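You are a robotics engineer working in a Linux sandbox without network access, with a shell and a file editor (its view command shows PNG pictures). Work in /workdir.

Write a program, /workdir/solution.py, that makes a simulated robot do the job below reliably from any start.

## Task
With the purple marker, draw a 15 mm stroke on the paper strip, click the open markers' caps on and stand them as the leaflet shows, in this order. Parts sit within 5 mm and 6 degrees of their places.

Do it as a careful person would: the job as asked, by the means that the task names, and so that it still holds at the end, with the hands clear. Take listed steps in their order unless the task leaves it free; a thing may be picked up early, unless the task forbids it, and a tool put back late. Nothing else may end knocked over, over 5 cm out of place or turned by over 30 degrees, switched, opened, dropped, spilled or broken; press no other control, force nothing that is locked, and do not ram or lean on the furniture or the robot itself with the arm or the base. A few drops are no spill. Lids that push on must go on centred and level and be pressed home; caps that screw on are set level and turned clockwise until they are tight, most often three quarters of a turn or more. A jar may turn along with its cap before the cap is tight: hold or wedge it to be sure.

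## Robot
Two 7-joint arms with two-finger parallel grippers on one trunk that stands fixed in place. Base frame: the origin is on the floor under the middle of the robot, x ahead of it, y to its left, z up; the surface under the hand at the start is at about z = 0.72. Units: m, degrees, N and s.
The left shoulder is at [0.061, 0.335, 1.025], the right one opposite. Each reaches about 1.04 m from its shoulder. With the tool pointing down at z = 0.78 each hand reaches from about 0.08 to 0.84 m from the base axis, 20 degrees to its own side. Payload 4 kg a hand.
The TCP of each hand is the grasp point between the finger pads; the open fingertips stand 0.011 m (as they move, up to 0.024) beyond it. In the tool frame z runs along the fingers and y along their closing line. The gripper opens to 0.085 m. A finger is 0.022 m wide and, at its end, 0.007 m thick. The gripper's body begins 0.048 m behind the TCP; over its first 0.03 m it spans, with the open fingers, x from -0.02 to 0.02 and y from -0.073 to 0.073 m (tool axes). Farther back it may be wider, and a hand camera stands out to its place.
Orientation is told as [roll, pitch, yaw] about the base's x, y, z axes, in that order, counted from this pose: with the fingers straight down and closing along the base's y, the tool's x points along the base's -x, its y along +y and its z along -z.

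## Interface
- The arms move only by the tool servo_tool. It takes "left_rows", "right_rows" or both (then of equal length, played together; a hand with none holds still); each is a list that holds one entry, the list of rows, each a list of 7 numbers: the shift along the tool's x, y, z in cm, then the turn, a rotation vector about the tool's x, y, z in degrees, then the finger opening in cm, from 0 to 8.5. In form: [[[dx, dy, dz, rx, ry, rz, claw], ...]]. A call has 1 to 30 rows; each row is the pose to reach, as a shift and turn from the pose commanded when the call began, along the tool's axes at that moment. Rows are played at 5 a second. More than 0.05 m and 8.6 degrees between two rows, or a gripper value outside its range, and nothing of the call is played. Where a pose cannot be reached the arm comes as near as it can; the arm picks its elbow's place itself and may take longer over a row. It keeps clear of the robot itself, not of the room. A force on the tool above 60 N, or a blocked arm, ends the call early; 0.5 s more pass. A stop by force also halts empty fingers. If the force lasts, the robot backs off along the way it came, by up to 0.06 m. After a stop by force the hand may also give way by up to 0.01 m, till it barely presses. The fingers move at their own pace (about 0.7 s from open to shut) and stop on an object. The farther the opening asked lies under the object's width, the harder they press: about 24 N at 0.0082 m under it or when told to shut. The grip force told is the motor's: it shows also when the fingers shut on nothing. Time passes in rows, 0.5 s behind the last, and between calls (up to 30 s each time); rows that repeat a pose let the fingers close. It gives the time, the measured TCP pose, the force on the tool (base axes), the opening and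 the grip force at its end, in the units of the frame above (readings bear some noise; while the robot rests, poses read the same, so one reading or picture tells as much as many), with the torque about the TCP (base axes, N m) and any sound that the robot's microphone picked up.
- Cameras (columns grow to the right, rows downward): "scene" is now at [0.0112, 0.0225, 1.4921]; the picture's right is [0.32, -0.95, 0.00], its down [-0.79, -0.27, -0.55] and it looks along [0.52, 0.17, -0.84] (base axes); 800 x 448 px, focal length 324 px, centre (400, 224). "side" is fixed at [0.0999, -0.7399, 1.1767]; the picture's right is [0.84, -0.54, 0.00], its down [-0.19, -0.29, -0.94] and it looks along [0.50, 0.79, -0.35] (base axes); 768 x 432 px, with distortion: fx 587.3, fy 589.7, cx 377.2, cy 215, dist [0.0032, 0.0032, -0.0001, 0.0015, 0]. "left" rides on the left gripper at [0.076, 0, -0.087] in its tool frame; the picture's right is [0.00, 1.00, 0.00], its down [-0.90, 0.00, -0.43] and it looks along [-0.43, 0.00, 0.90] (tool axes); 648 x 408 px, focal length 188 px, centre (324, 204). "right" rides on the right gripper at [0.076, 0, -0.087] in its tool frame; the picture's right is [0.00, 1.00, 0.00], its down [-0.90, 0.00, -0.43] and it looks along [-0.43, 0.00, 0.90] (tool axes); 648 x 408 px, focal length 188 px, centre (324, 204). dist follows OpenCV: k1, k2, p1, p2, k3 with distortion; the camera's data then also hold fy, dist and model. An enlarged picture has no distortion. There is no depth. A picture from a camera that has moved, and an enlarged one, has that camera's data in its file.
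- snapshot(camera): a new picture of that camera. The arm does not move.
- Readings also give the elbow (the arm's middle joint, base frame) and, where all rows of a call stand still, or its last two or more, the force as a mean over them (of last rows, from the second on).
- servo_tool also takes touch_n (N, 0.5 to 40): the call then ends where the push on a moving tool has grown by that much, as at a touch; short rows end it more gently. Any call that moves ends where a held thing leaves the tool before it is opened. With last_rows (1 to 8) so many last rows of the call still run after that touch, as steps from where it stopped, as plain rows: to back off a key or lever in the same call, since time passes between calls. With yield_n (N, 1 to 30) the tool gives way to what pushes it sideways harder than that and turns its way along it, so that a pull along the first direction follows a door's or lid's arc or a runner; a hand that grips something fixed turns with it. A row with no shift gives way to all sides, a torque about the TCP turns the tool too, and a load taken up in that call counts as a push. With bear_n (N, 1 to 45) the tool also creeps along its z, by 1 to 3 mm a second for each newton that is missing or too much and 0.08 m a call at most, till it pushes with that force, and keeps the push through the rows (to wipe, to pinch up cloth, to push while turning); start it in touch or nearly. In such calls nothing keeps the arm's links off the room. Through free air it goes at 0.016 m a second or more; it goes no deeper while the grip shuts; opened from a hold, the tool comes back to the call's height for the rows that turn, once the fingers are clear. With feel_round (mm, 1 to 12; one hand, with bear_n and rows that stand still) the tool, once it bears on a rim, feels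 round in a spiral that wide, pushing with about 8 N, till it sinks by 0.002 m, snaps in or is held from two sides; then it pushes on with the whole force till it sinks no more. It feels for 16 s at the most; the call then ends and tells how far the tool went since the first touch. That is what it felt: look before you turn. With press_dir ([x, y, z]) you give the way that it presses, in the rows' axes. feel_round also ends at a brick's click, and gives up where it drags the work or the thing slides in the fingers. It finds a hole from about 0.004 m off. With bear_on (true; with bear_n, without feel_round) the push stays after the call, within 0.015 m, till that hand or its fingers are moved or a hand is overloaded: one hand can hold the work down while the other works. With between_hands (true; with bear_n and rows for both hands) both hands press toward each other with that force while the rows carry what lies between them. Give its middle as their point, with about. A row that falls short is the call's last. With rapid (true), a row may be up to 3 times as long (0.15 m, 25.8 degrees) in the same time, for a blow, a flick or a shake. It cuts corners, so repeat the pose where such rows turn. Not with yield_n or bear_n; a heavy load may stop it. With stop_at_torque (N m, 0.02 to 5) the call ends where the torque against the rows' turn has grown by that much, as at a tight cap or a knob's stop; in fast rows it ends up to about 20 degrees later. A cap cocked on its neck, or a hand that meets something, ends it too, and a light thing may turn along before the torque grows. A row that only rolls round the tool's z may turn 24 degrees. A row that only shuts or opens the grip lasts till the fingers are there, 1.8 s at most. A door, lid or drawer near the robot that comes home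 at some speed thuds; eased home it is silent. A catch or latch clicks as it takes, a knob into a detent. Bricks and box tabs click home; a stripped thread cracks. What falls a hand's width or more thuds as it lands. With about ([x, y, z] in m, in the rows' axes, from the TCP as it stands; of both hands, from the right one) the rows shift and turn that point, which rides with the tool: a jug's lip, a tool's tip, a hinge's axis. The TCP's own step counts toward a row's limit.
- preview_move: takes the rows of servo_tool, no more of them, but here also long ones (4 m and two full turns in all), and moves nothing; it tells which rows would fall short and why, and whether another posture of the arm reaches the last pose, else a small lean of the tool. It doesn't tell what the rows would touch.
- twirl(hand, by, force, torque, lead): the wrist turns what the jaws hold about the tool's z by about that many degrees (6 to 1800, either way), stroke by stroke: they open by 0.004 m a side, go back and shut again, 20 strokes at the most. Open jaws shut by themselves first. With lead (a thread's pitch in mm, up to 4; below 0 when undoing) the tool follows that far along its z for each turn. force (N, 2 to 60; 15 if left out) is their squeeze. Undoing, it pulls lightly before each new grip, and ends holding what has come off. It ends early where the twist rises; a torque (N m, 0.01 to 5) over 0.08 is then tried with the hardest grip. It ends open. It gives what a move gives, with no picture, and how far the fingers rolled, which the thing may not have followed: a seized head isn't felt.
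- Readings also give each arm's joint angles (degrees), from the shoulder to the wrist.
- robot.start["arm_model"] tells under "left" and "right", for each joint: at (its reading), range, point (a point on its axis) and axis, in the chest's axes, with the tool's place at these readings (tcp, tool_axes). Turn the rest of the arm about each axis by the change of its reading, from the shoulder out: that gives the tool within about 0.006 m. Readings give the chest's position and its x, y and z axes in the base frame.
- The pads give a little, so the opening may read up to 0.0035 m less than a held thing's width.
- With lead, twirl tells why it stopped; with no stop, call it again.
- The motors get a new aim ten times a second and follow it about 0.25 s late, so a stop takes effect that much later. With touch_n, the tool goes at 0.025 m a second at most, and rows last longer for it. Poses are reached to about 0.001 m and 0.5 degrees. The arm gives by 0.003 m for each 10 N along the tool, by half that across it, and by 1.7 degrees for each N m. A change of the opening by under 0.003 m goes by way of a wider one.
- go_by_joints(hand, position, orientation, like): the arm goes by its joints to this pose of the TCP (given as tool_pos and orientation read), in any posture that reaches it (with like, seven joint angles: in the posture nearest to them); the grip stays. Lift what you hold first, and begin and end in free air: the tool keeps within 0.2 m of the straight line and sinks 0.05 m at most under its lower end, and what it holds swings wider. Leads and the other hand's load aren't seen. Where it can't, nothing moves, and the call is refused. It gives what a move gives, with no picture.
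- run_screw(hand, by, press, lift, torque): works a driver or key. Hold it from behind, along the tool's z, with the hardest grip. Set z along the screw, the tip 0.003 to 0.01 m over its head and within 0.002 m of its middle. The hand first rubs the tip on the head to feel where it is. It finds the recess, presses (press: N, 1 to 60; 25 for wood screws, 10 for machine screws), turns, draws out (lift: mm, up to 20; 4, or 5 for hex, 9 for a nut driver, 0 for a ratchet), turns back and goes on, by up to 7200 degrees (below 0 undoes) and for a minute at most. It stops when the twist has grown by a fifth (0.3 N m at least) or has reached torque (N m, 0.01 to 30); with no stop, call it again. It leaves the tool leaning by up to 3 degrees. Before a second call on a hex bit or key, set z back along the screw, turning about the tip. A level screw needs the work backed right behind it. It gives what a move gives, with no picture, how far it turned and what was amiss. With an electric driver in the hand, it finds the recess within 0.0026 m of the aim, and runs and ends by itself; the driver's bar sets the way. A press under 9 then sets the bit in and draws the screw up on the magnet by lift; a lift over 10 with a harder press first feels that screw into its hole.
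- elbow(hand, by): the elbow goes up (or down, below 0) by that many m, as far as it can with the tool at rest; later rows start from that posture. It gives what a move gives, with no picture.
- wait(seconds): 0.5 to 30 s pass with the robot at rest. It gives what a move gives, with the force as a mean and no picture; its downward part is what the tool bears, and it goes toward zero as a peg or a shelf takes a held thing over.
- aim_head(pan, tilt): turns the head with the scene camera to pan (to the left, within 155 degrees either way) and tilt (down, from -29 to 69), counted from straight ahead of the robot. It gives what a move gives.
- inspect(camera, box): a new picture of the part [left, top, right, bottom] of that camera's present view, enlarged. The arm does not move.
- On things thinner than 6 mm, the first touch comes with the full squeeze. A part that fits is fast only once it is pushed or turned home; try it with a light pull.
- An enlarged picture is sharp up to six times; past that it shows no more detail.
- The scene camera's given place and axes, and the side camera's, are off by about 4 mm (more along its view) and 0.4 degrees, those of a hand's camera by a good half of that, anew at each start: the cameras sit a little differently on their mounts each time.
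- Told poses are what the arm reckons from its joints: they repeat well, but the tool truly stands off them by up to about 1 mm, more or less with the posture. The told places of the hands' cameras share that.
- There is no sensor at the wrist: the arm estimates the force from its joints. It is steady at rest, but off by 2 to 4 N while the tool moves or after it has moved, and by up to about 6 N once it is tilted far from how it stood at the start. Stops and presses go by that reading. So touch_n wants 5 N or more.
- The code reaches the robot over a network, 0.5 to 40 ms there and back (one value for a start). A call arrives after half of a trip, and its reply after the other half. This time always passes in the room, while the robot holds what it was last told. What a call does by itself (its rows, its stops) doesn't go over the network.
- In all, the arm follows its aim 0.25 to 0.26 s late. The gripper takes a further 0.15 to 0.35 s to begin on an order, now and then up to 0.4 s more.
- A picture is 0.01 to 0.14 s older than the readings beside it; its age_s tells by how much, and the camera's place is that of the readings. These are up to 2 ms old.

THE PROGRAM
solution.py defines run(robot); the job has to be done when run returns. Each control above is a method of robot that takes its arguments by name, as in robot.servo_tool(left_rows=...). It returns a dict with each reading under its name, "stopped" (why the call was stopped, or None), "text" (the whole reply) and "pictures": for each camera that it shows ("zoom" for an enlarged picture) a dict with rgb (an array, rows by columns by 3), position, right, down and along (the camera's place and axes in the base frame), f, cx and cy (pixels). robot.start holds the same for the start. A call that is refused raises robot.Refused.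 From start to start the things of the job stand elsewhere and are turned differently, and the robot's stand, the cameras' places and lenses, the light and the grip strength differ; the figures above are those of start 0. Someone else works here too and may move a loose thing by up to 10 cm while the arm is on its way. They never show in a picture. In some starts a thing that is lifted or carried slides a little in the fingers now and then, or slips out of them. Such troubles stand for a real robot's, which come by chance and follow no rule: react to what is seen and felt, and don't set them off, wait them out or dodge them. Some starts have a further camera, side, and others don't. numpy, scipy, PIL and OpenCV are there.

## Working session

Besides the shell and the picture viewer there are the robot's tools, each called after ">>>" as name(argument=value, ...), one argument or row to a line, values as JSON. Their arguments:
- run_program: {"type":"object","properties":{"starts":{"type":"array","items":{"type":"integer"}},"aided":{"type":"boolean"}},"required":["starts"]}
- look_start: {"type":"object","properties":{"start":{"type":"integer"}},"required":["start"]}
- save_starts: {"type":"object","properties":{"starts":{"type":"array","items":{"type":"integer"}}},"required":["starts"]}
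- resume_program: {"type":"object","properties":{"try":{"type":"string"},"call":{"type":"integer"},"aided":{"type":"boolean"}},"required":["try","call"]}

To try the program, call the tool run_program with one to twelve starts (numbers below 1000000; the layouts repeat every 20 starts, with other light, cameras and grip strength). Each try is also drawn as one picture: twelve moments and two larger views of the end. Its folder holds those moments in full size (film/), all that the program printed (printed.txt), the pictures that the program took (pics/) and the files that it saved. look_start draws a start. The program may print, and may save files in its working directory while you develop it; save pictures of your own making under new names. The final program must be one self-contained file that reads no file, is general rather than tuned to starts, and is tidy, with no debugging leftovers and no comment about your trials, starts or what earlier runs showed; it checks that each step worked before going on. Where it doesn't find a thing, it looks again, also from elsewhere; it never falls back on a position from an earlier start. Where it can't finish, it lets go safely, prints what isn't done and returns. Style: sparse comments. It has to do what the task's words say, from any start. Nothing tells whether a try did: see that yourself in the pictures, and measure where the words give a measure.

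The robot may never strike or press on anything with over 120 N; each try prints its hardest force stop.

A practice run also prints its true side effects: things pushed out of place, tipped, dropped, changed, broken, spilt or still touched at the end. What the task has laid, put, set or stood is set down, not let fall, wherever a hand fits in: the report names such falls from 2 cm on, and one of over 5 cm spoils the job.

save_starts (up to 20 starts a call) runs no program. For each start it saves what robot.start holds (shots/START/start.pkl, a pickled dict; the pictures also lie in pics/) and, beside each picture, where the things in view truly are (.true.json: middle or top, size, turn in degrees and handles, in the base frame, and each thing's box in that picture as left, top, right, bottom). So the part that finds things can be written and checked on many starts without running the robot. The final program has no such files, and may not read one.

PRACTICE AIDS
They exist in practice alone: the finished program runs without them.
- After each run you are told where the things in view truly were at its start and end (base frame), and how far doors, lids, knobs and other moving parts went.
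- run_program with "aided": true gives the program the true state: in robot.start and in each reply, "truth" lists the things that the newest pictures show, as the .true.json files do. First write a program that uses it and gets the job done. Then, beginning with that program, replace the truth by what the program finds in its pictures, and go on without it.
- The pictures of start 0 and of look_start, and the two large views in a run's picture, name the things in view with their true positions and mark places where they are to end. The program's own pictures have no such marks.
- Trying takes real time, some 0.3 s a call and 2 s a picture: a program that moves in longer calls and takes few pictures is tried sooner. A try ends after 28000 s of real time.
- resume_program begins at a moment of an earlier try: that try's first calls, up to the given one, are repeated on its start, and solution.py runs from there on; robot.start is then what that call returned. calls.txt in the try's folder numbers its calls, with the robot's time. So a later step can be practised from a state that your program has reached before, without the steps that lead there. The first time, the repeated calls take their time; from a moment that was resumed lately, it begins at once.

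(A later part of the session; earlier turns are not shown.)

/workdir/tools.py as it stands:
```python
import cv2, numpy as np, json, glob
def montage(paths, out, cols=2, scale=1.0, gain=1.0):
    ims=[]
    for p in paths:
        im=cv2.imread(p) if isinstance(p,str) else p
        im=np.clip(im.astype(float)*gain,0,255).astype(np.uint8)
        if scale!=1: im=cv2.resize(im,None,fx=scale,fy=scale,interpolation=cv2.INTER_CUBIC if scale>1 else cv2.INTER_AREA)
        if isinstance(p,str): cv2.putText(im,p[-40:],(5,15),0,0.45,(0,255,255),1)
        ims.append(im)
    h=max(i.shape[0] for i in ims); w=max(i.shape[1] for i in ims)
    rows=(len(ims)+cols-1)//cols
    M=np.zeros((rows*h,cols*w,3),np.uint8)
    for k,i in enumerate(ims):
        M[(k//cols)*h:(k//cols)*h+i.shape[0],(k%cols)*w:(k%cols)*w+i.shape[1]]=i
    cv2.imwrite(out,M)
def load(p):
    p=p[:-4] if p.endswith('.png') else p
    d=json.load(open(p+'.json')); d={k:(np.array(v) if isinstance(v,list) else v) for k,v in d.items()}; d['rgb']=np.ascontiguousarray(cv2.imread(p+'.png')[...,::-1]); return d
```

```bash
cd /workdir && cut -c1-420 runs/037_start522793/printed.txt | head -5; python3 -c "
from tools import *
montage(['runs/037_start522793/pics/'+p for p in ('389_zoom.png','390_zoom.png')],'tmp/a.png',2,1.0,1.2)"
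```

```text
start None None ('left_tool_pos', [0.5471, 0.0705, 1.0242]) ('left_orientation', [-0.4, 24.9, 154.6]) ('left_contact_force', [-1.5, 2.1, 9.2]) ('left_ft_torque', [0.04, 0.23, -0.06]) ('left_finger_gap', 0.0164) ('left_gripper_force', 30.7) ('right_tool_pos', [0.546, 0.0544, 0.9425]) ('right_orientation', [-67.8, 89.6, 176.7]) ('right_contact_force', [0.7, -1.4, -9.6]) ('right_finger_gap', 0.0151) ('right_gripper_forc
0 None snap ('left_tool_pos', [0.5474, 0.0712, 1.0249]) ('left_orientation', [-0.3, 25.1, 154.6]) ('left_contact_force', [-1.2, 2.7, 11.8]) ('left_ft_torque', [-0.03, 0.31, -0.15]) ('left_finger_gap', 0.0164) ('left_gripper_force', 30.5) ('right_tool_pos', [0.5462, 0.0546, 0.9428]) ('right_orientation', [-75.2, 89.7, 169.3]) ('right_contact_force', [0.4, -1.1, -11.2]) ('right_finger_gap', 0.0151) ('right_gripper_forc
1 None None ('left_tool_pos', [0.5474, 0.0712, 1.0247]) ('left_orientation', [-0.3, 25.2, 154.6]) ('left_contact_force', [-1.4, 2.8, 12.4]) ('left_ft_torque', [0.01, 0.2, -0.21]) ('left_finger_gap', 0.0164) ('left_gripper_force', 30.7) ('right_tool_pos', [0.5463, 0.0546, 0.9426]) ('right_orientation', [-71.2, 89.6, 173.4]) ('right_contact_force', [0.0, -1.2, -12.6]) ('right_finger_gap', 0.0151) ('right_gripper_force'
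2 None None ('left_tool_pos', [0.5474, 0.0713, 1.0246]) ('left_orientation', [-0.3, 25.2, 154.6]) ('left_contact_force', [-1.1, 2.5, 13.1]) ('left_ft_torque', [0.04, 0.3, -0.17]) ('left_finger_gap', 0.0164) ('left_gripper_force', 31.1) ('right_tool_pos', [0.5462, 0.0547, 0.9425]) ('right_orientation', [-70.2, 89.6, 174.4]) ('right_contact_force', [-0.9, -1.3, -12.8]) ('right_finger_gap', 0.0151) ('right_gripper_force
3 None None ('left_tool_pos', [0.5475, 0.0712, 1.0243]) ('left_orientation', [-0.3, 25.3, 154.6]) ('left_contact_force', [-1.4, 2.9, 13.7]) ('left_ft_torque', [-0.02, 0.37, -0.21]) ('left_finger_gap', 0.0164) ('left_gripper_force', 30.7) ('right_tool_pos', [0.5462, 0.0546, 0.9422]) ('right_orientation', [-66.0, 89.6, 178.6]) ('right_contact_force', [-0.6, -1.5, -13.5]) ('right_finger_gap', 0.0151) ('right_gripper_for
```

View /workdir/tmp/a.png

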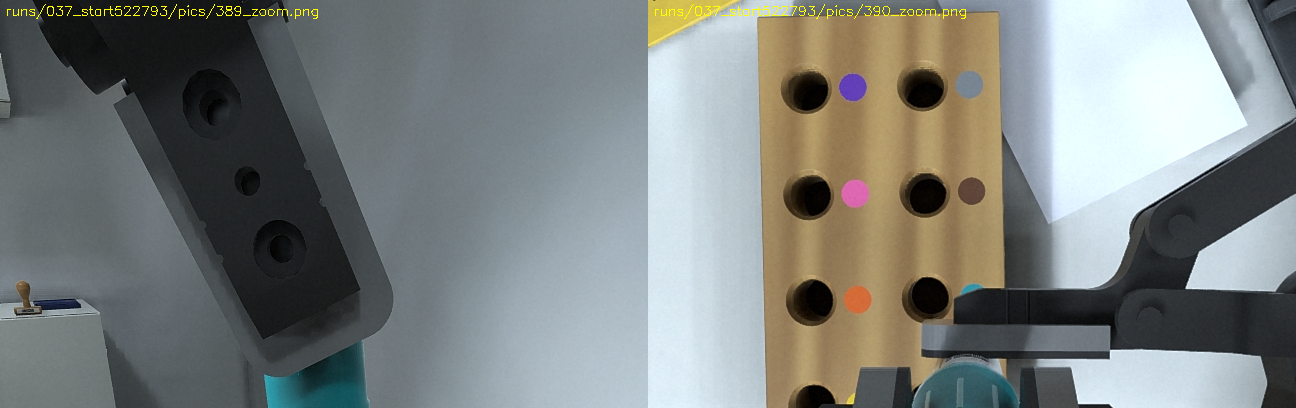

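```bash
cd /workdir && ls && cat build.sh && cat strip.py && cat ed.py && wc -l src/* solution.py && cmp solution.py keep/final_033.py && echo same
```

```text
__pycache__
aided1.py
aided2.py
an1.py
base.py
blind.py
body.py
build.sh
cal.py
d8.py
dd.py
dr.py
drawonly.py
drops.py
ed.py
ends.py
exp.py
faults.py
fin.py
keep
lg.py
lib.py
mkf.py
p1.txt
pics
probe1.py
runs
rv.py
shots
show.py
solution.py
spy.py
src
start0
strip.py
strokes.py
t10.py
t11.py
t12.py
t13.py
t14.py
t15.py
t16.py
t17.py
t18.py
t19.py
t2.py
t20.py
t21.py
t22.py
t23.py
t24.py
t25.py
t26.py
t27.py
t28.py
t29.py
t3.py
t30.py
t31.py
t32.py
t33.py
t34.py
t35.py
t36.py
t37.py
t38.py
t39.py
t4.py
t40.py
t41.py
t42.py
t43.py
t44.py
t45.py
t46.py
t47.py
t48.py
t49.py
t5.py
t50.py
t51.py
t52.py
t53.py
t54.py
t55.py
t56.py
t57.py
t58.py
t6.py
t60.py
t61.py
t62.py
t63.py
t64.py
t7.py
t8.py
t9.py
t_mount.py
t_ov.py
tmp
tools.py
tr.py
vw.py
cd /workdir
cat src/*.py > solution.py
sed "s#^LOG = open('log.txt', 'a')#LOG = open('/dev/null', 'a') if not __import__('os').environ.get('V') else __import__('sys').stdout#" solution.py > lib.py
import glob,re,ast,sys
text=''
for f in sorted(glob.glob('src/*.py')):
    if 'dev' in f: continue
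    body=''.join(l for l in open(f) if not l.rstrip().endswith('#DEV'))
    text+=body.strip('\n')+'\n\n\n'
text=re.sub(r'\n{4,}','\n\n\n',text).rstrip('\n')+'\n'
out=sys.argv[1] if len(sys.argv)>1 else 'solution.py'
open(out,'w').write(text)
t=ast.parse(text)
used={n.id for n in ast.walk(t) if isinstance(n,ast.Name) and isinstance(n.ctx,ast.Load)}|{n.attr for n in ast.walk(t) if isinstance(n,ast.Attribute) and isinstance(n.ctx,ast.Load)}
defs={n.name for n in ast.walk(t) if isinstance(n,(ast.FunctionDef,ast.ClassDef))}|{n.id for n in ast.walk(t) if isinstance(n,ast.Name) and isinstance(n.ctx,ast.Store)}|{n.attr for n in ast.walk(t) if isinstance(n,ast.Attribute) and isinstance(n.ctx,ast.Store)}|{a.asname or a.name for n in ast.walk(t) if isinstance(n,(ast.Import,ast.ImportFrom)) for a in n.names}
args={a.arg for n in ast.walk(t) if isinstance(n,ast.arguments) for a in n.args+[x for x in (n.vararg,n.kwarg) if x]}|{n.name for n in ast.walk(t) if isinstance(n,ast.ExceptHandler)}
import builtins
print('unused',defs-used)
print('undefined',{n.id for n in ast.walk(t) if isinstance(n,ast.Name)}-defs-args-set(dir(builtins)))
for fn in ast.walk(t):
    if isinstance(fn,ast.FunctionDef):
        st={n.id for n in ast.walk(fn) if isinstance(n,ast.Name) and isinstance(n.ctx,ast.Store)}|{a.arg for a in fn.args.args}
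        ld={n.id for n in ast.walk(fn) if isinstance(n,ast.Name) and isinstance(n.ctx,ast.Load)}
        if st-ld-{'_','self'}: print('unused local',fn.name,st-ld)
L=text.split('\n'); print(len(L),'lines;',[(i+1,len(l)) for i,l in enumerate(L) if len(l)>130])
def sub(path, old, new):
    path='src/'+path+'.py'; s=open(path).read(); assert s.count(old)==1, (path, s.count(old), old); open(path,'w').write(s.replace(old,new))
def between(path, a, b, new):
    path='src/'+path+'.py'; s=open(path).read(); i=s.index(a); j=s.index(b,i) if b else len(s); open(path,'w').write(s[:i]+new+s[j:])
   163 src/a_core.py
    19 src/b0_dev.py
    14 src/b_mount.py
    94 src/c_shapes.py
   353 src/d_find.py
   178 src/f_arm.py
   485 src/g_job.py
  1251 solution.py
  2557 total
same
```

```bash
cd /workdir && cat src/g_job.py
```

```text
MEETING = np.array([0.55, 0.07, TABLE + 0.3])
OFFERING, FACING_IT = facing(65, -90), facing(-70, -90)
# Where each kind of thing is looked for first, and the radius of a close look.
REGIONS = {'stand': ((0.58, 0.1), 0.14), 'paper': ((0.65, 0), 0.18), 'marker': ((0.54, -0.22), 0.11), 'cap': ((0.54, 0.38), 0.09)}
STROKE, INK_WIDTH = 0.015, 0.0018


def square(centre, size):
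    return [centre + [x * size, y * size, 0] for x, y in ((0, 0), (1, 1), (1, -1), (-1, 1), (-1, -1))]


class Job:
    def __init__(self, robot):
        self.left = Arm(robot, 'left', -25, (0.52, 0.38, HIGH), (0.061, 0.335, 1.025), [0, 30, 0, 70, 0, 80, 0])
        self.right = Arm(robot, 'right', 0, (0.52, -0.28, HIGH), (0.061, -0.335, 1.025), [20, 30, 10, 70, 0, 80, 0])
        self.places, self.mislaid, self.tried = {}, {}, []
        self.stand, self.tray = Stand(), Tray()
        self.drawn = False

    def seek(self, arm, kind, finder, name):
        """Where a thing is now: look where its kind was last seen, then more widely, then from elsewhere."""
        def look(spot, size):
            view = arm.survey(spot, size)
            found = finder(view, spot, 1.3 * size)
            if found:
                self.places[kind] = np.mean([place[:3] for place in found.values()], 0)
            return view, found

        region, radius = REGIONS[kind]
        region = at_height(region, TABLE)
        views = [(self.places[kind], radius), (self.places[kind], 0.2)] if kind in self.places else []
        for spot, size in views + [(spot, 0.2) for spot in square(region, 0.11)]:
            view, found = look(spot, size)
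            if found:
                closer = self.places[kind]
                if name in found and np.linalg.norm(found[name][:2] - closer[:2]) > 1.2 * radius:
                    closer = found[name][:3]
                if size > radius or np.linalg.norm((closer - spot)[:2]) > 0.04:
                    view, found = look(closer, radius)
            if name in found:
                return view, found[name]
        if arm.lost_at is None:
            arm.lost_at = region
        raise Setback(f'the {kind} is not to be seen')

    def seek_stand(self):
        return self.seek(self.left, 'stand', self.stand.find, 'stand')

    def read_dots(self):
        view, place = self.seek_stand()
        dots = placed(place, DOTS)
        colours = view.colours(dots, view.pixels(0.001, dots))
        holes = named(list(range(len(DOTS))), colours, DOT_PAINT, 0.8)
        note('dots', holes, [round(float(unlike(colours[k], DOT_PAINT[n])), 2) for n, k in holes.items()])  #DEV
        self.left.park()
        if len(holes) < len(PAINT):
            raise Setback('the dots on the stand are not clear')
        self.stand.holes = holes

    def examine(self, arm, part, name, place):
        """Where exactly a part lies under the hand."""
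        view = arm.look(place[:3] + np.outer([-0.53, 0.53], part.shape.length * heading(place[3])), 0.012)
        note(name, part.name, 'examine', place)  #DEV
        place, score = fit_either_way(view, part, name, place, [4, 4, 5, 2])
        colour = paint_of(view, part, place)
        note(name, part.name, 'close', place, score, likest(colour, part.paints), unlike(colour, part.paints[name]))  #DEV
        if score < 0.45 or not is_painted(colour, part.paints, name):
            raise Setback(f'the {name} {part.name} is not where it was')
        return place

    def take_lying(self, arm, part, name, place):
        """Take a part that lies on its side, with the camera toward its upper end; gives the place where it lay."""
        arm.claw = 0.021
        for _ in range(2):
            way = heading(place[3])
            hover, axes = place[:3] - 0.008 * way + 0.062 * UP, facing(place[3])
            arm.travel(at_height(hover, STAND_TOP + STANDING + 0.035), axes)
            arm.go((hover, axes), touch_n=15)
            place = self.examine(arm, part, name, place)
            if heading(place[3]) @ way > 0:
                break
        else:
            raise Setback(f'it is not clear which way the {name} {part.name} lies')
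        thing, axes = lying(place, part.shape.length), facing(place[3])
        tcp = at_height(thing.foot + part.held_at * thing.axis, max(place[2] + 0.015, TABLE + 0.0255))
        arm.go((tcp + 0.03 * UP, axes))
        if not arm.follow([(tcp, axes)], step=0.005, touch_n=10):
            if arm.tcp[2] > tcp[2] + 0.012:
                raise Setback(f'something is in the way of the {name} {part.name}')
            arm.go((arm.tcp + 0.001 * UP, arm.axes))
            thing.foot[2] = max(thing.foot[2], arm.tcp[2] - 0.017)
        arm.take(thing)
        arm.source = thing, axes
        return place

    def take_upright(self, name, foot, below=0):
        """Take an upright cap with the left hand; below is how much marker it has under its mouth."""
        arm = self.left
        arm.claw = 0.028
        reach = 0.024 * UP - arm.lean @ PADS
        arm.travel(foot + reach + 0.05 * UP, arm.lean)
        foot, clearness, _ = fit_cap(arm.look(foot + CAP.length * UP, 0.04), foot, name)
        note(name, 'cap close', foot, clearness)  #DEV
        if clearness < 0.27:
            raise Setback(f'the {name} cap is not where it was')
        arm.go((foot + reach + 0.035 * UP, arm.lean))
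        arm.go((foot + reach, arm.lean), step=0.01, touch_n=10)
        arm.take(Pose(foot - below * UP, UP))
        arm.source = arm.held(), arm.lean

    def recover(self, arm, part, name):
        """Look round where the hand lost or missed a part, and pick it up if it lies there."""
        if arm.lost_at is None:
            return False
        steps = sorted(itertools.product((0, 0.16, -0.16), repeat=2), key=np.linalg.norm)
        for spot in at_height(arm.lost_at, TABLE) + np.pad(steps, [(0, 0), (0, 1)]):
            if spot[0] > 0.36 and abs(spot[1] - arm.rest[1]) < 0.45 and arm.reaches(spot, arm.lean):
                try:
                    place = find_fallen(arm.survey(spot, 0.09 + part.shape.length / 2), spot, 0.14, part, name)
                    if place is not None and arm.reaches(place, TOOL_DOWN):
                        self.take_lying(arm, part, name, place)
                        return True
                except Setback as setback:
                    print(f'{setback}; looking on')
                    note('SETBACK (recover)', setback)  #DEV
        return False

    def take_from_tray(self, part, name):
        _, place = self.seek(self.right, 'marker', self.tray.find, name)
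        self.tray.slots[name] = self.take_lying(self.right, part, name, place)

    def take_marker(self, name):
        if self.right.grip is None:
            if not self.recover(self.right, OPEN_MARKER, name):
                self.take_from_tray(OPEN_MARKER, name)
            self.right.park()

    def take_cap(self, name):
        """Even a lost cap is sought upright first, as it may have slipped back onto its peg."""
        arm, lost = self.left, self.left.lost_at is not None
        if arm.grip is None:
            try:
                _, foot = self.seek(arm, 'cap', partial(find_caps, names=self.tray.open, avoid=self.tried), name)
                self.tried.append(foot)
                self.take_upright(name, foot)
            except Setback:
                if not (lost and self.recover(arm, LOOSE_CAP, name)):
                    raise
            arm.go((arm.tcp + 0.03 * UP, arm.axes), step=0.01)
            arm.park()

    def take_capped(self, name):
        """Get a capped marker into a hand; one that has slipped may lie on either side, or have landed on its foot."""
        left, right = self.left, self.right
        if left.grip is not None or right.grip is not None:
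            return
        spot = left.lost_at = right.lost_at = right.lost_at if left.lost_at is None else left.lost_at
        if spot is not None:
            for arm, part in ((right, CAPPED_MARKER), (left, CAPPED_MARKER._replace(held_at=BARREL + LOOSE_CAP.held_at))):
                (left if arm is right else right).park()
                if self.recover(arm, part, name):
                    return arm.park()
            if left.reaches(spot, left.lean):
                found = find_caps(left.survey(spot, 0.15), spot, 0.12, [name], TABLE + 0.004 + BARREL)
                if name in found:
                    return self.take_upright(name, found[name], BARREL)
            left.park()
        self.take_from_tray(CAPPED_MARKER, name)
        right.park()

    def plan_stroke(self):
        """The stroke's middle and direction, the marker's lean, and a spot to hold the strip unless the stand pins it."""
        left, right = self.left, self.right
        _, place = self.seek_stand()
        view, paper = self.seek(left, 'paper', find_paper, 'paper')
        stand = placed(place, lines(CORNERS, np.roll(CORNERS, 1, 0), 12)).reshape(-1, 3)
        patch = np.array([(x, y, 0) for x in np.linspace(-1, 1, 9) for y in (-1, 0, 1)])

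        def bare(spot, size):
            return paper_likeness(view, placed(np.append(spot, paper[3]), patch * [size, 0.01, 0])).min() > 0.3

        along = np.arange(-0.13, 0.131, 0.01)
        spots = placed(paper, np.array([[(x, y, 0) for x in along] for y in (0.02, 0.005, -0.01, -0.022)]))
        holds = [spot for spot in np.vstack(spots)
                 if bare(spot, 0.008) and apart(spot[None], stand) > 0.042 and left.reaches(spot, left.lean)]
        middles = [spot for spot in np.vstack(spots[:2]) if bare(spot, 0.025)]
        options = []
        for middle, lean in itertools.product(middles, (-85, -100, -115, -130)):
            hand = middle + np.outer(np.linspace(-0.07, 0.16, 24), heading(lean))
            room = apart(hand[:15], stand)
            if room > 0.025 and right.reaches(middle - 0.04 * heading(lean), facing(lean, 45)):
                free = [spot for spot in holds if spot[0] < middle[0] and apart(np.linspace(spot, middle), stand) > 0.02
                        and apart(hand, spot + np.outer([-0.09, -0.04, 0, 0.05], left.ahead)) > 0.1]
                hold = min(free, key=lambda spot: np.linalg.norm(spot - middle), default=None)
                span = 0.5 if hold is None else np.linalg.norm(hold - middle)
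                leftward = (middle - paper[:3]) @ heading(paper[3] + 90)
                merit = min(room, 0.04) - 0.1 * span + 0.3 * leftward - 1e-4 * abs(lean + 100)
                options.append((merit, middle, lean, hold))
        if not options:
            raise Setback('no free place on the paper')
        _, middle, lean, hold = max(options, key=lambda option: option[0])
        way = heading(paper[3])
        note('stroke', middle, lean, 'hold', hold, len(options), len(holds))  #DEV
        # The stroke leads away from what holds the strip, so that the strip stays taut.
        return middle, way * np.sign((middle - (place[:3] if hold is None else hold)) @ way), facing(lean, 45), hold

    def hold_paper(self, spot):
        arm = self.left
        arm.claw = 0
        tcp = spot - arm.lean @ FINGERTIPS
        arm.travel(tcp + 0.04 * UP, arm.lean)
        arm.follow([(tcp + 0.006 * UP, arm.lean)], step=0.005, touch_n=8)
        arm.follow([(arm.tcp, arm.axes)], hold=8, bear_n=7, bear_on=True, press_dir=(-UP @ arm.axes).tolist())
        note('hold', np.array(arm.reply['left_tool_pos']) - tcp, arm.reply['left_contact_force'])  #DEV
        if arm.reply['left_tool_pos'][2] > tcp[2] + 0.012:
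            raise Setback('the fingertips are not on the paper')

    def stroke(self):
        arm = self.right
        middle, way, axes, hold = self.plan_stroke()
        if hold is None:
            self.left.park()
        else:
            self.hold_paper(hold)

        def nib_at(point):
            return arm.pose_for(MARKER.length, point, axes, axes[:, 0])

        start, travel = middle - STROKE / 2 * way, STROKE + 0.001
        arm.travel(*nib_at(start + 0.09 * UP))
        arm.go(nib_at(start + 0.035 * UP), step=0.01, touch_n=8)
        if paper_likeness(arm.look(middle, 0.03), middle + np.outer(np.linspace(-0.015, 0.015, 7), way)).mean() < 0.5:
            raise Setback('the paper is not where it was')
        for press in (0.0006, 0.001, 0.002, 0.003):
            if (arm.follow([nib_at(start + 0.012 * UP)], step=0.003, touch_n=6)
                    and arm.follow([nib_at(start - 0.012 * UP)], step=0.001, touch_n=5)):
                raise Setback('the nib does not meet the paper')
            down = arm.tcp - press * UP
            end = down + travel * way
            note('touch', arm.tcp - nib_at(start)[0], arm.reply['right_contact_force'], arm.reply['left_contact_force'])  #DEV
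            arm.go(*[(tcp, arm.axes) for tcp in (down, end, end, end + 0.011 * UP)], nib_at(start + 0.035 * UP), step=0.006)
            length = inked(arm.look(middle, 0.03), middle, way) - INK_WIDTH
            note('drawn', press, length)  #DEV
            if length > STROKE - 0.0005:
                return
            if length > 0.7 * STROKE:
                travel += min(STROKE + 0.0005 - length, 0.002)
        raise Setback('the stroke is too short')

    def draw(self):
        if not self.drawn:
            self.take_marker('purple')
            self.stroke()
            self.drawn = True
        self.right.park()
        self.left.park()

    def offer(self):
        self.right.travel(*self.right.pose_for(MARKER.length, MEETING, OFFERING))

    def left_axes(self):
        """The left hand meets the right one level if its load lies across the fingers."""
        return FACING_IT if self.left.crosswise() else self.left.lean

    def line_up(self):
        """Bring cap and nib together and measure both grips with both cameras."""
        left, right, axes = self.left, self.right, self.left_axes()
        ahead = np.cross(UP, axes[:, 1])
        waiting = MEETING + 0.02 * UP - 0.015 * ahead
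        self.offer()
        left.travel(*left.pose_for(0, waiting, axes))
        for _ in range(4):
            above = left.look([waiting + 0.036 * UP, MEETING - 0.04 * UP], 0.012)
            beside = right.look([waiting + 0.02 * UP - 0.007 * ahead, MEETING - 0.13 * UP], 0.012)
            right.grip, marker_score = fit_grip(right.grip, (1.5, 0), [6, 3, 0, 9, 0], MARKER, beside, MARKER_TOP, above)
            left.grip, cap_score = fit_grip(left.grip, (3, 0), [5, 4, 0, 5, 0], CAP, above, CAP_MOUTH, beside)
            note('meet', right.grip, marker_score, left.grip, cap_score)  #DEV
            if min(marker_score, cap_score) < 0.33:
                raise Setback('cap or marker do not show in the fingers')
            offer, wait = right.pose_for(MARKER.length, MEETING, OFFERING), left.pose_for(0, waiting, axes)
            if max(np.linalg.norm(offer[0] - right.tcp), np.linalg.norm(wait[0] - left.tcp)) < 0.003:
                break
            left.go((left.tcp + 0.015 * UP, left.axes))
            right.go(offer)
            left.go(wait)

    def cap(self, name):
        """Push the cap on till it snaps; both hands then hold the marker."""
        left = self.left
        self.take_cap(name)
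        self.take_marker(name)
        self.line_up()
        marker, axes = self.right.held(), self.left_axes()
        nib = marker.foot + MARKER.length * marker.axis
        left.go(left.pose_for(0, nib + 0.008 * marker.axis, axes, marker.axis), hold=1)
        left.follow([left.pose_for(0, nib - 0.038 * marker.axis, axes, marker.axis)], step=0.005, touch_n=14)
        note('click', left.held().foot - nib, left.reply.get('heard'), left.reply['left_contact_force'])  #DEV
        if 'snap' not in str(left.reply.get('heard')):
            left.go((left.tcp + (0.02 + (nib - left.held().foot) @ marker.axis) * marker.axis, left.axes), step=0.005)
            raise Setback(f'the {name} cap did not click on')
        self.tray.open.remove(name)
        left.grip = Pose(left.grip.foot - BARREL * left.grip.axis, left.grip.axis)

    def pass_to_right(self):
        """The right hand takes over the capped marker by its barrel."""
        left, right = self.left, self.right
        if right.grip is None:
            left.travel(*left.pose_for(MARKER.length, MEETING, self.left_axes()))
            marker, right.claw = left.held(), 0.04
            tcp = marker.foot + OPEN_MARKER.held_at * marker.axis - OFFERING @ PADS
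            right.travel(tcp - 0.08 * OFFERING[:, 2], OFFERING)
            right.go((tcp, OFFERING), step=0.01, touch_n=10)
            right.take(marker)
        left.withdraw()

    def lay_down(self, name):
        """Lay the capped marker back in its slot, let go and see that it lies there."""
        arm = self.right
        self.take_capped(name)
        if self.left.grip is not None:
            self.pass_to_right()
        _, slot = self.seek(arm, 'marker', partial(self.tray.find_slot, held=name), name)
        way = heading(slot[3])

        def over(height):
            return arm.pose_for(CAPPED.length / 2, slot[:3] + height * UP, facing(slot[3]), way)

        arm.travel(*over(0.06))
        arm.go(over(0.02), step=0.01, hold=1, touch_n=10)
        if arm.follow([over(-0.009)], step=0.003, touch_n=6):
            raise Setback('the tray is not where it was')
        note(name, 'laid', arm.tcp - over(0)[0], arm.reply['right_contact_force'])  #DEV
        if arm.tcp[2] > over(0.008)[0][2]:
            raise Setback(f'the {name} marker does not go into its slot')
        arm.jaws(0.021)
        self.left.lost_at, arm.lost_at = None, slot[:3]
        arm.go((arm.tcp + 0.047 * UP, facing(slot[3])), step=0.015)
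        self.examine(arm, CAPPED_MARKER, name, slot)
        arm.lost_at = None
        arm.park()

    def pass_to_left(self, name):
        """The left hand takes over the capped marker by its cap."""
        left, right = self.left, self.right
        self.offer()
        left.claw = 0.028
        left.travel(MEETING + 0.05 * UP - left.lean @ PADS, left.lean)
        above = left.look([MEETING + 0.01 * UP, MEETING - 0.04 * UP], 0.025)
        beside = right.look([MEETING + 0.02 * UP, MEETING - 0.13 * UP], 0.012)
        note(name, 'before passing', right.grip)  #DEV
        right.grip, _ = fit_grip(right.grip, (1.5, 0), [6, 3, 0, 9, 0], CAPPED, beside, CAPPED_TOP, above)
        note(name, 'pass', right.grip, _)  #DEV
        right.go(right.pose_for(MARKER.length, MEETING, OFFERING))
        self.take_upright(name, MEETING - (MARKER.length - BARREL) * UP, BARREL)

    def hang(self, name):
        """Get the capped marker to hang from the left hand alone, along its fingers."""
        left, right = self.left, self.right
        self.take_capped(name)
        if left.crosswise():
            self.pass_to_right()
        if left.grip is None:
            self.pass_to_left(name)
        if right.grip is not None:
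            right.withdraw()
            left.sense()

    def insert(self, name):
        """Lower the hanging marker into its hole, let go and see that it stands."""
        arm, stand = self.left, self.stand
        _, place = self.seek_stand()
        hole = stand.hole(place, name)
        arm.travel(*arm.pose_for(0, hole + (STANDING + 0.015) * UP, arm.lean))
        for _ in range(6):
            if not arm.follow([arm.pose_for(0, hole + 0.012 * UP, arm.lean)], step=0.01, touch_n=9):
                if arm.held().foot[2] > hole[2] + 0.03:
                    raise Setback('something is in the way of the hole')
                arm.go((arm.tcp + 0.015 * UP, arm.axes))
            view = arm.look([hole, hole + 0.15 * UP], 0.022)
            arm.grip, score = fit_grip(arm.grip, (0.6, 0.5), [4, 2, 0, 12, 2], HANGING, view)
            place, stand_score = stand.fit(view, place)
            if stand_score < 0.4 or stand.agrees(view, place, name) < 0.3:
                view = arm.look(hole, 0.1)
                place, stand_score = stand.fit(view, place)
            hole = stand.hole(place, name)
            off = arm.held().foot - hole
            note(name, 'hole', place, stand_score, stand.agrees(view, place, name), arm.grip, score, 'off', off)  #DEV
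            if 0 < stand_score < 0.4 or stand.agrees(view, place, name) < 0.3 or score < 0.33:
                raise Setback('the marker and its hole do not show')
            if np.linalg.norm(off[:2]) < 0.003:
                arm.go(arm.pose_for(0, hole + 0.006 * UP, arm.lean), hold=1, touch_n=10)
                arm.follow([arm.pose_for(0, hole - (HOLE_DEPTH - 0.003) * UP, arm.lean)], step=0.008, touch_n=6)
                depth = hole[2] - arm.held().foot[2]
                note('depth', depth, arm.reply['left_contact_force'])  #DEV
                if depth > HOLE_DEPTH - 0.01:
                    break
                arm.go((arm.tcp + (depth + 0.012) * UP, arm.axes), step=0.01)
        else:
            raise Setback(f'the {name} marker does not go into its hole')
        arm.jaws(0.026)
        arm.lost_at = hole
        arm.go((arm.tcp + 0.06 * UP, arm.axes), step=0.015)
        if not stand.has(arm.look(hole + STANDING * UP, 0.04), place, name):
            raise Setback(f'the {name} marker does not stand in its hole')

    def stands(self, name, place):
        arm, top = self.left, self.stand.hole(place, name) + STANDING * UP
        arm.travel(top + 0.05 * UP - arm.lean @ PADS, arm.lean)
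        return self.stand.has(arm.look(top, 0.04), place, name)

    def stand_up(self, name):
        left, right = self.left, self.right
        released = left.grip is None and right.grip is None and left.lost_at is not None
        if not (released and self.stands(name, self.seek_stand()[1])):
            self.hang(name)
            self.insert(name)
        left.park()
        self.stand.stood.append(name)

    def review(self):
        _, place = self.seek_stand()
        self.stand.stood = [name for name in self.stand.stood if self.stands(name, place)]
        self.left.park()

    def regroup(self):
        """See what each hand still holds and take both out of the way; one may have to wait for the other."""
        for arm in (self.left, self.right, self.left):
            with suppress(Setback):
                arm.sense()
            with suppress(Setback):
                arm.follow([(arm.tcp + 0.05 * UP, arm.axes)])
                arm.park()

    def let_go(self, capped):
        """Set down what the hands hold where it came from."""
        for pass_over in (capped, capped, False):
            with suppress(Setback):
                if pass_over and self.left.grip is not None:
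                    self.pass_to_right()
                for arm in (self.left, self.right):
                    if arm.grip is not None:
                        arm.put_back()
            self.regroup()

    def persist(self, step, *names):
        """Try a step till it works, starting over from what the hands hold; if it never does, let go."""
        for _ in range(6):
            try:
                step(*names)
                return True
            except Setback as setback:
                print(f'{setback}; looking again')
                note('SETBACK', names, setback)  #DEV
                self.regroup()
        self.let_go(capped=step in (self.lay_down, self.stand_up))
        return False

    def attend(self, name, *steps):
        """Take a marker through some steps, and remember where its parts were lost if one fails."""
        self.left.lost_at, self.right.lost_at = self.mislaid.get(name, (None, None))
        all(self.persist(step, name) for step in steps)
        self.mislaid[name] = self.left.lost_at, self.right.lost_at

    def undone(self):
        return (['draw the stroke'] * (not self.drawn) + [f'cap the {name} marker' for name in self.tray.open]
                + [f'stand the {name} marker' for name in PAINT if name not in self.stand.stood])


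def run(robot):
    robot = Counted(robot)  #DEV
    job = Job(robot)
    if all(job.persist(step) for step in (job.left.prepare, job.right.prepare, job.read_dots, job.draw)):
        # A second round finds more room among the parts that are left.
        for _ in range(2):
            for name in list(job.tray.open):
                job.attend(name, job.cap, job.lay_down)
        for _ in range(2):
            waiting = [name for name in PAINT if name not in job.tray.open + job.stand.stood]
            for name in waiting:
                job.attend(name, job.stand_up)
            if waiting:
                job.persist(job.review)
    print('Not done: ' + ', '.join(job.undone()) if job.undone() else 'All done.')
```

```bash
cd /workdir && cat src/f_arm.py; cat probe1.py | tail -40
```

```text
HIGH = TABLE + 0.3


class Arm:
    """One arm with its hand camera.

    tcp and axes are the pose that it has been told; grip is the pose of its load in the tool's frame;
    lost_at is where a part may lie that it has lost or missed; source is how its last part was taken.
    """

    def __init__(self, robot, name, yaw, rest, shoulder, posture):
        self.robot, self.name, self.posture = robot, name, posture
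        self.rest, self.shoulder = np.array(rest), np.array(shoulder)
        self.ahead, self.lean = heading(yaw), facing(yaw, -20)
        self.mount, self.white = np.zeros(3), np.ones(3)
        self.tcp, self.axes, self.claw = np.zeros(3), np.eye(3), 0.085
        self.grip = self.lost_at = self.source = None
        self.read(robot.start)

    def read(self, reply):
        self.reply, self.gap = reply, reply[self.name + '_finger_gap']
        tcp = np.array(reply[self.name + '_tool_pos'])
        axes = Rotation.from_euler('xyz', reply[self.name + '_orientation'], degrees=True).as_matrix() @ TOOL_DOWN
        off = max(np.linalg.norm(tcp - self.tcp), 0.13 * np.abs(axes - self.axes).max())
        self.arrived = not reply.get('stopped') and off < 0.01
        if not self.arrived or off > 0.004:
            self.tcp, self.axes = tcp, axes
        if self.grip is not None and not self.holding():
            self.grip, self.lost_at = None, tcp
            raise Setback(f'the {self.name} hand lost its load')

    def command(self, control, goal, **arguments):
        try:
            reply = control(**arguments)
        except self.robot.Refused as refusal:
            raise Setback(f'a move of the {self.name} arm was refused: {refusal}')
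        self.tcp, self.axes = goal
        self.read(reply)

    def sense(self):
        self.read(self.robot.wait(seconds=0.5))

    def holding(self):
        return self.claw == 0 and 0.0135 < self.gap < 0.018

    def crosswise(self):
        return self.grip is not None and self.grip.axis[0] > 0.8

    def held(self):
        return in_room(self.grip, self.tcp, self.axes)

    def pose_for(self, along, point, axes, axis=UP):
        """The tool pose near axes that lines the held thing up with axis and puts one of its points there."""
        axes = swing(axes @ self.grip.axis, axis) @ axes
        return point - axes @ (self.grip.foot + along * self.grip.axis), axes

    def reaches(self, tcp, axes):
        """Whether the arm can travel to this pose."""
        return np.linalg.norm(at_height(tcp, HIGH) - 0.28 * axes[:, 2] - self.shoulder) < 0.71

    def follow(self, stops, step=0.04, hold=0, **options):
        """Go straight through stops, each a TCP with tool axes; False if the last one is not reached."""
        poses, tcp, axes = [], self.tcp, self.axes
        for to, to_axes in stops:
            turn = Rotation.from_matrix(axes.T @ to_axes).as_rotvec()
            count = int(max(np.linalg.norm(to - tcp) / step, np.linalg.norm(turn) / 0.14)) + 1
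            poses += [(tcp + k * (to - tcp), axes @ Rotation.from_rotvec(k * turn).as_matrix())
                      for k in np.arange(1, count + 1) / count]
            tcp, axes = to, to_axes
        poses += poses[-1:] * hold
        for first in range(0, len(poses), 30):
            part = poses[first:first + 30]
            rows = [[*(100 * self.axes.T @ (tcp - self.tcp)).tolist(),
                     *Rotation.from_matrix(self.axes.T @ axes).as_rotvec(degrees=True).tolist(), 100 * self.claw]
                    for tcp, axes in part]
            self.command(self.robot.servo_tool, part[-1], **options, **{self.name + '_rows': [rows]})
            if not self.arrived:
                note(self.name, 'not arrived', self.tcp - part[-1][0], self.reply[self.name + '_joint angles'] if not self.reply['stopped'] else '')  #DEV
                return False
        return True

    def insist(self):
        if not self.arrived:
            raise Setback(f'the {self.name} arm did not get there: {self.reply.get("stopped") or "out of reach"}')

    def go(self, *stops, **options):
        self.follow(stops, **options)
        self.insist()

    def go_by_joints(self, tcp, axes):
        orientation = Rotation.from_matrix(axes @ TOOL_DOWN).as_euler('xyz', degrees=True).tolist()
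        self.command(self.robot.go_by_joints, (tcp, axes),
                     hand=self.name, position=tcp.tolist(), orientation=orientation, like=self.posture)

    def travel(self, tcp, axes):
        """Up, across and down; across by the joints where the wrist cannot turn the short way."""
        above = at_height(tcp, max(self.tcp[2], tcp[2], HIGH))
        if not self.follow([(at_height(self.tcp, above[2]), self.axes), (above, axes)]) and not self.reply.get('stopped'):
            self.go_by_joints(above, axes)
        self.insist()
        if above[2] > tcp[2] + 0.001:
            self.go((tcp, axes))

    def park(self):
        """Out of the other arm's way; a load only goes sideways, so that it stays over the table."""
        aside = np.append(np.clip(self.tcp[0], self.rest[0], 0.62), self.rest[1:])
        self.travel(self.rest if self.grip is None else aside, self.lean)
        note(self.name, 'joints', self.reply[self.name + '_joint angles'])  #DEV
        if np.abs(np.subtract(self.reply[self.name + '_joint angles'], self.posture)).max() > (60 if self.grip is None else 100):
            with suppress(Setback):
                self.go_by_joints(self.tcp, self.axes)

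    def jaws(self, claw):
        self.claw, self.grip = claw, None
        self.follow([(self.tcp, self.axes)], hold=2)

    def take(self, thing):
        """Shut the fingers on a thing whose pose is known."""
        opening = self.claw
        self.jaws(0)
        note(self.name, 'gap', self.gap)  #DEV
        if not self.holding():
            self.lost_at = self.tcp
            self.jaws(opening)
            raise Setback(f'the {self.name} fingers missed')
        self.lost_at = None
        self.grip = Pose((thing.foot - self.tcp) @ self.axes * [1, 0, 1], unit(thing.axis @ self.axes * [1, 0, 1]))

    def withdraw(self):
        """Leave the load to the other hand."""
        self.jaws(0.04)
        self.go((self.tcp - 0.08 * self.axes[:, 2], self.axes))
        self.park()

    def put_back(self):
        thing, axes = self.source
        tcp, axes = self.pose_for(0, thing.foot, axes, thing.axis)
        self.travel(tcp + 0.06 * UP, axes)
        self.follow([(tcp, axes)], step=0.004, touch_n=6)
        self.jaws(0.024)
        self.lost_at = tcp
        self.park()

    def look(self, points, margin):
        """A picture, enlarged around points."""
        seen = ((np.reshape(points, (-1, 3)) - self.tcp) @ self.axes - CAMERA_AT) @ CAMERA_AXES
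        whole, depth = self.robot.start['pictures'][self.name], np.maximum(seen[:, 2:], 0.03)
        size = np.array(whole['rgb'].shape[1::-1])
        low = (size / 2 + whole['f'] * (seen[:, :2] - margin) / depth).min(0)
        high = (size / 2 + whole['f'] * (seen[:, :2] + margin) / depth).max(0)
        half = size / 2 * np.clip(((high - low) / size).max(), 1 / 5, 1)
        middle = np.clip((low + high) / 2, half, size - half)
        reply = self.robot.inspect(camera=self.name, box=[int(v) for v in (*(middle - half), *(middle + half))])
        view = View(reply['pictures']['zoom'], self.mount, self.white)
        self.tcp, self.axes = view.tcp, view.tool
        return view

    def survey(self, spot, radius):
        if self.grip is None:
            self.claw = 0.028
        self.travel(at_height(spot - 0.11 * self.ahead, HIGH), self.lean)
        return self.look(at_height(spot, TABLE + 0.03), radius)

    def prepare(self):
        """Take a posture that reaches the whole job, then calibrate the camera on its own pads and on the table."""
        self.go_by_joints(self.rest + 0.04 * UP, facing(0))
        self.claw, self.mount, tries = 0.085, np.zeros(3), []
        for ahead in (0.12, 0.07, 0.17):
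            self.travel(self.rest + [ahead, 0, 0], facing(0, -40))
            tries.append(fit_mount(self.look(self.tcp + np.outer([-0.05, 0.05], self.axes[:, 1]), 0.012), self.claw))
            note(self.name, 'mount', *tries[-1])  #DEV
            if tries[-1][1] > 0.55:
                break
        self.mount = max(tries, key=lambda pair: pair[1])[0]
        self.white = self.survey(self.rest + 0.03 * self.ahead, 0.18).white_of_table()
        note(self.name, 'white', self.white.tolist(), 'mount', self.mount.tolist())  #DEV
import numpy as np
def show(tag, r):
    print(tag, r.get('stopped'), r.get('heard'), *[(k, r[k]) for k in ('left_tool_pos','left_orientation','left_contact_force','left_ft_torque','left_finger_gap','left_gripper_force','right_tool_pos','right_orientation','right_contact_force','right_finger_gap','right_gripper_force')])
def run(robot):
    show('start', robot.start)
    robot.inspect(camera='right', box=[224, 40, 424, 166])
    robot.inspect(camera='left', box=[260, 150, 390, 232])
    robot.snapshot(camera='right')
    from scipy.spatial.transform import Rotation
    ax = Rotation.from_euler('xyz', robot.start['left_orientation'], degrees=True).as_matrix() @ np.diag([-1., 1, -1])
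    d = (ax.T @ [0, 0, -0.1]).tolist()
    for k in range(8):
        show(k, robot.servo_tool(left_rows=[[[*d, 0, 0, 0, 0]] * 3]))
    robot.inspect(camera='right', box=[224, 40, 424, 166])
```

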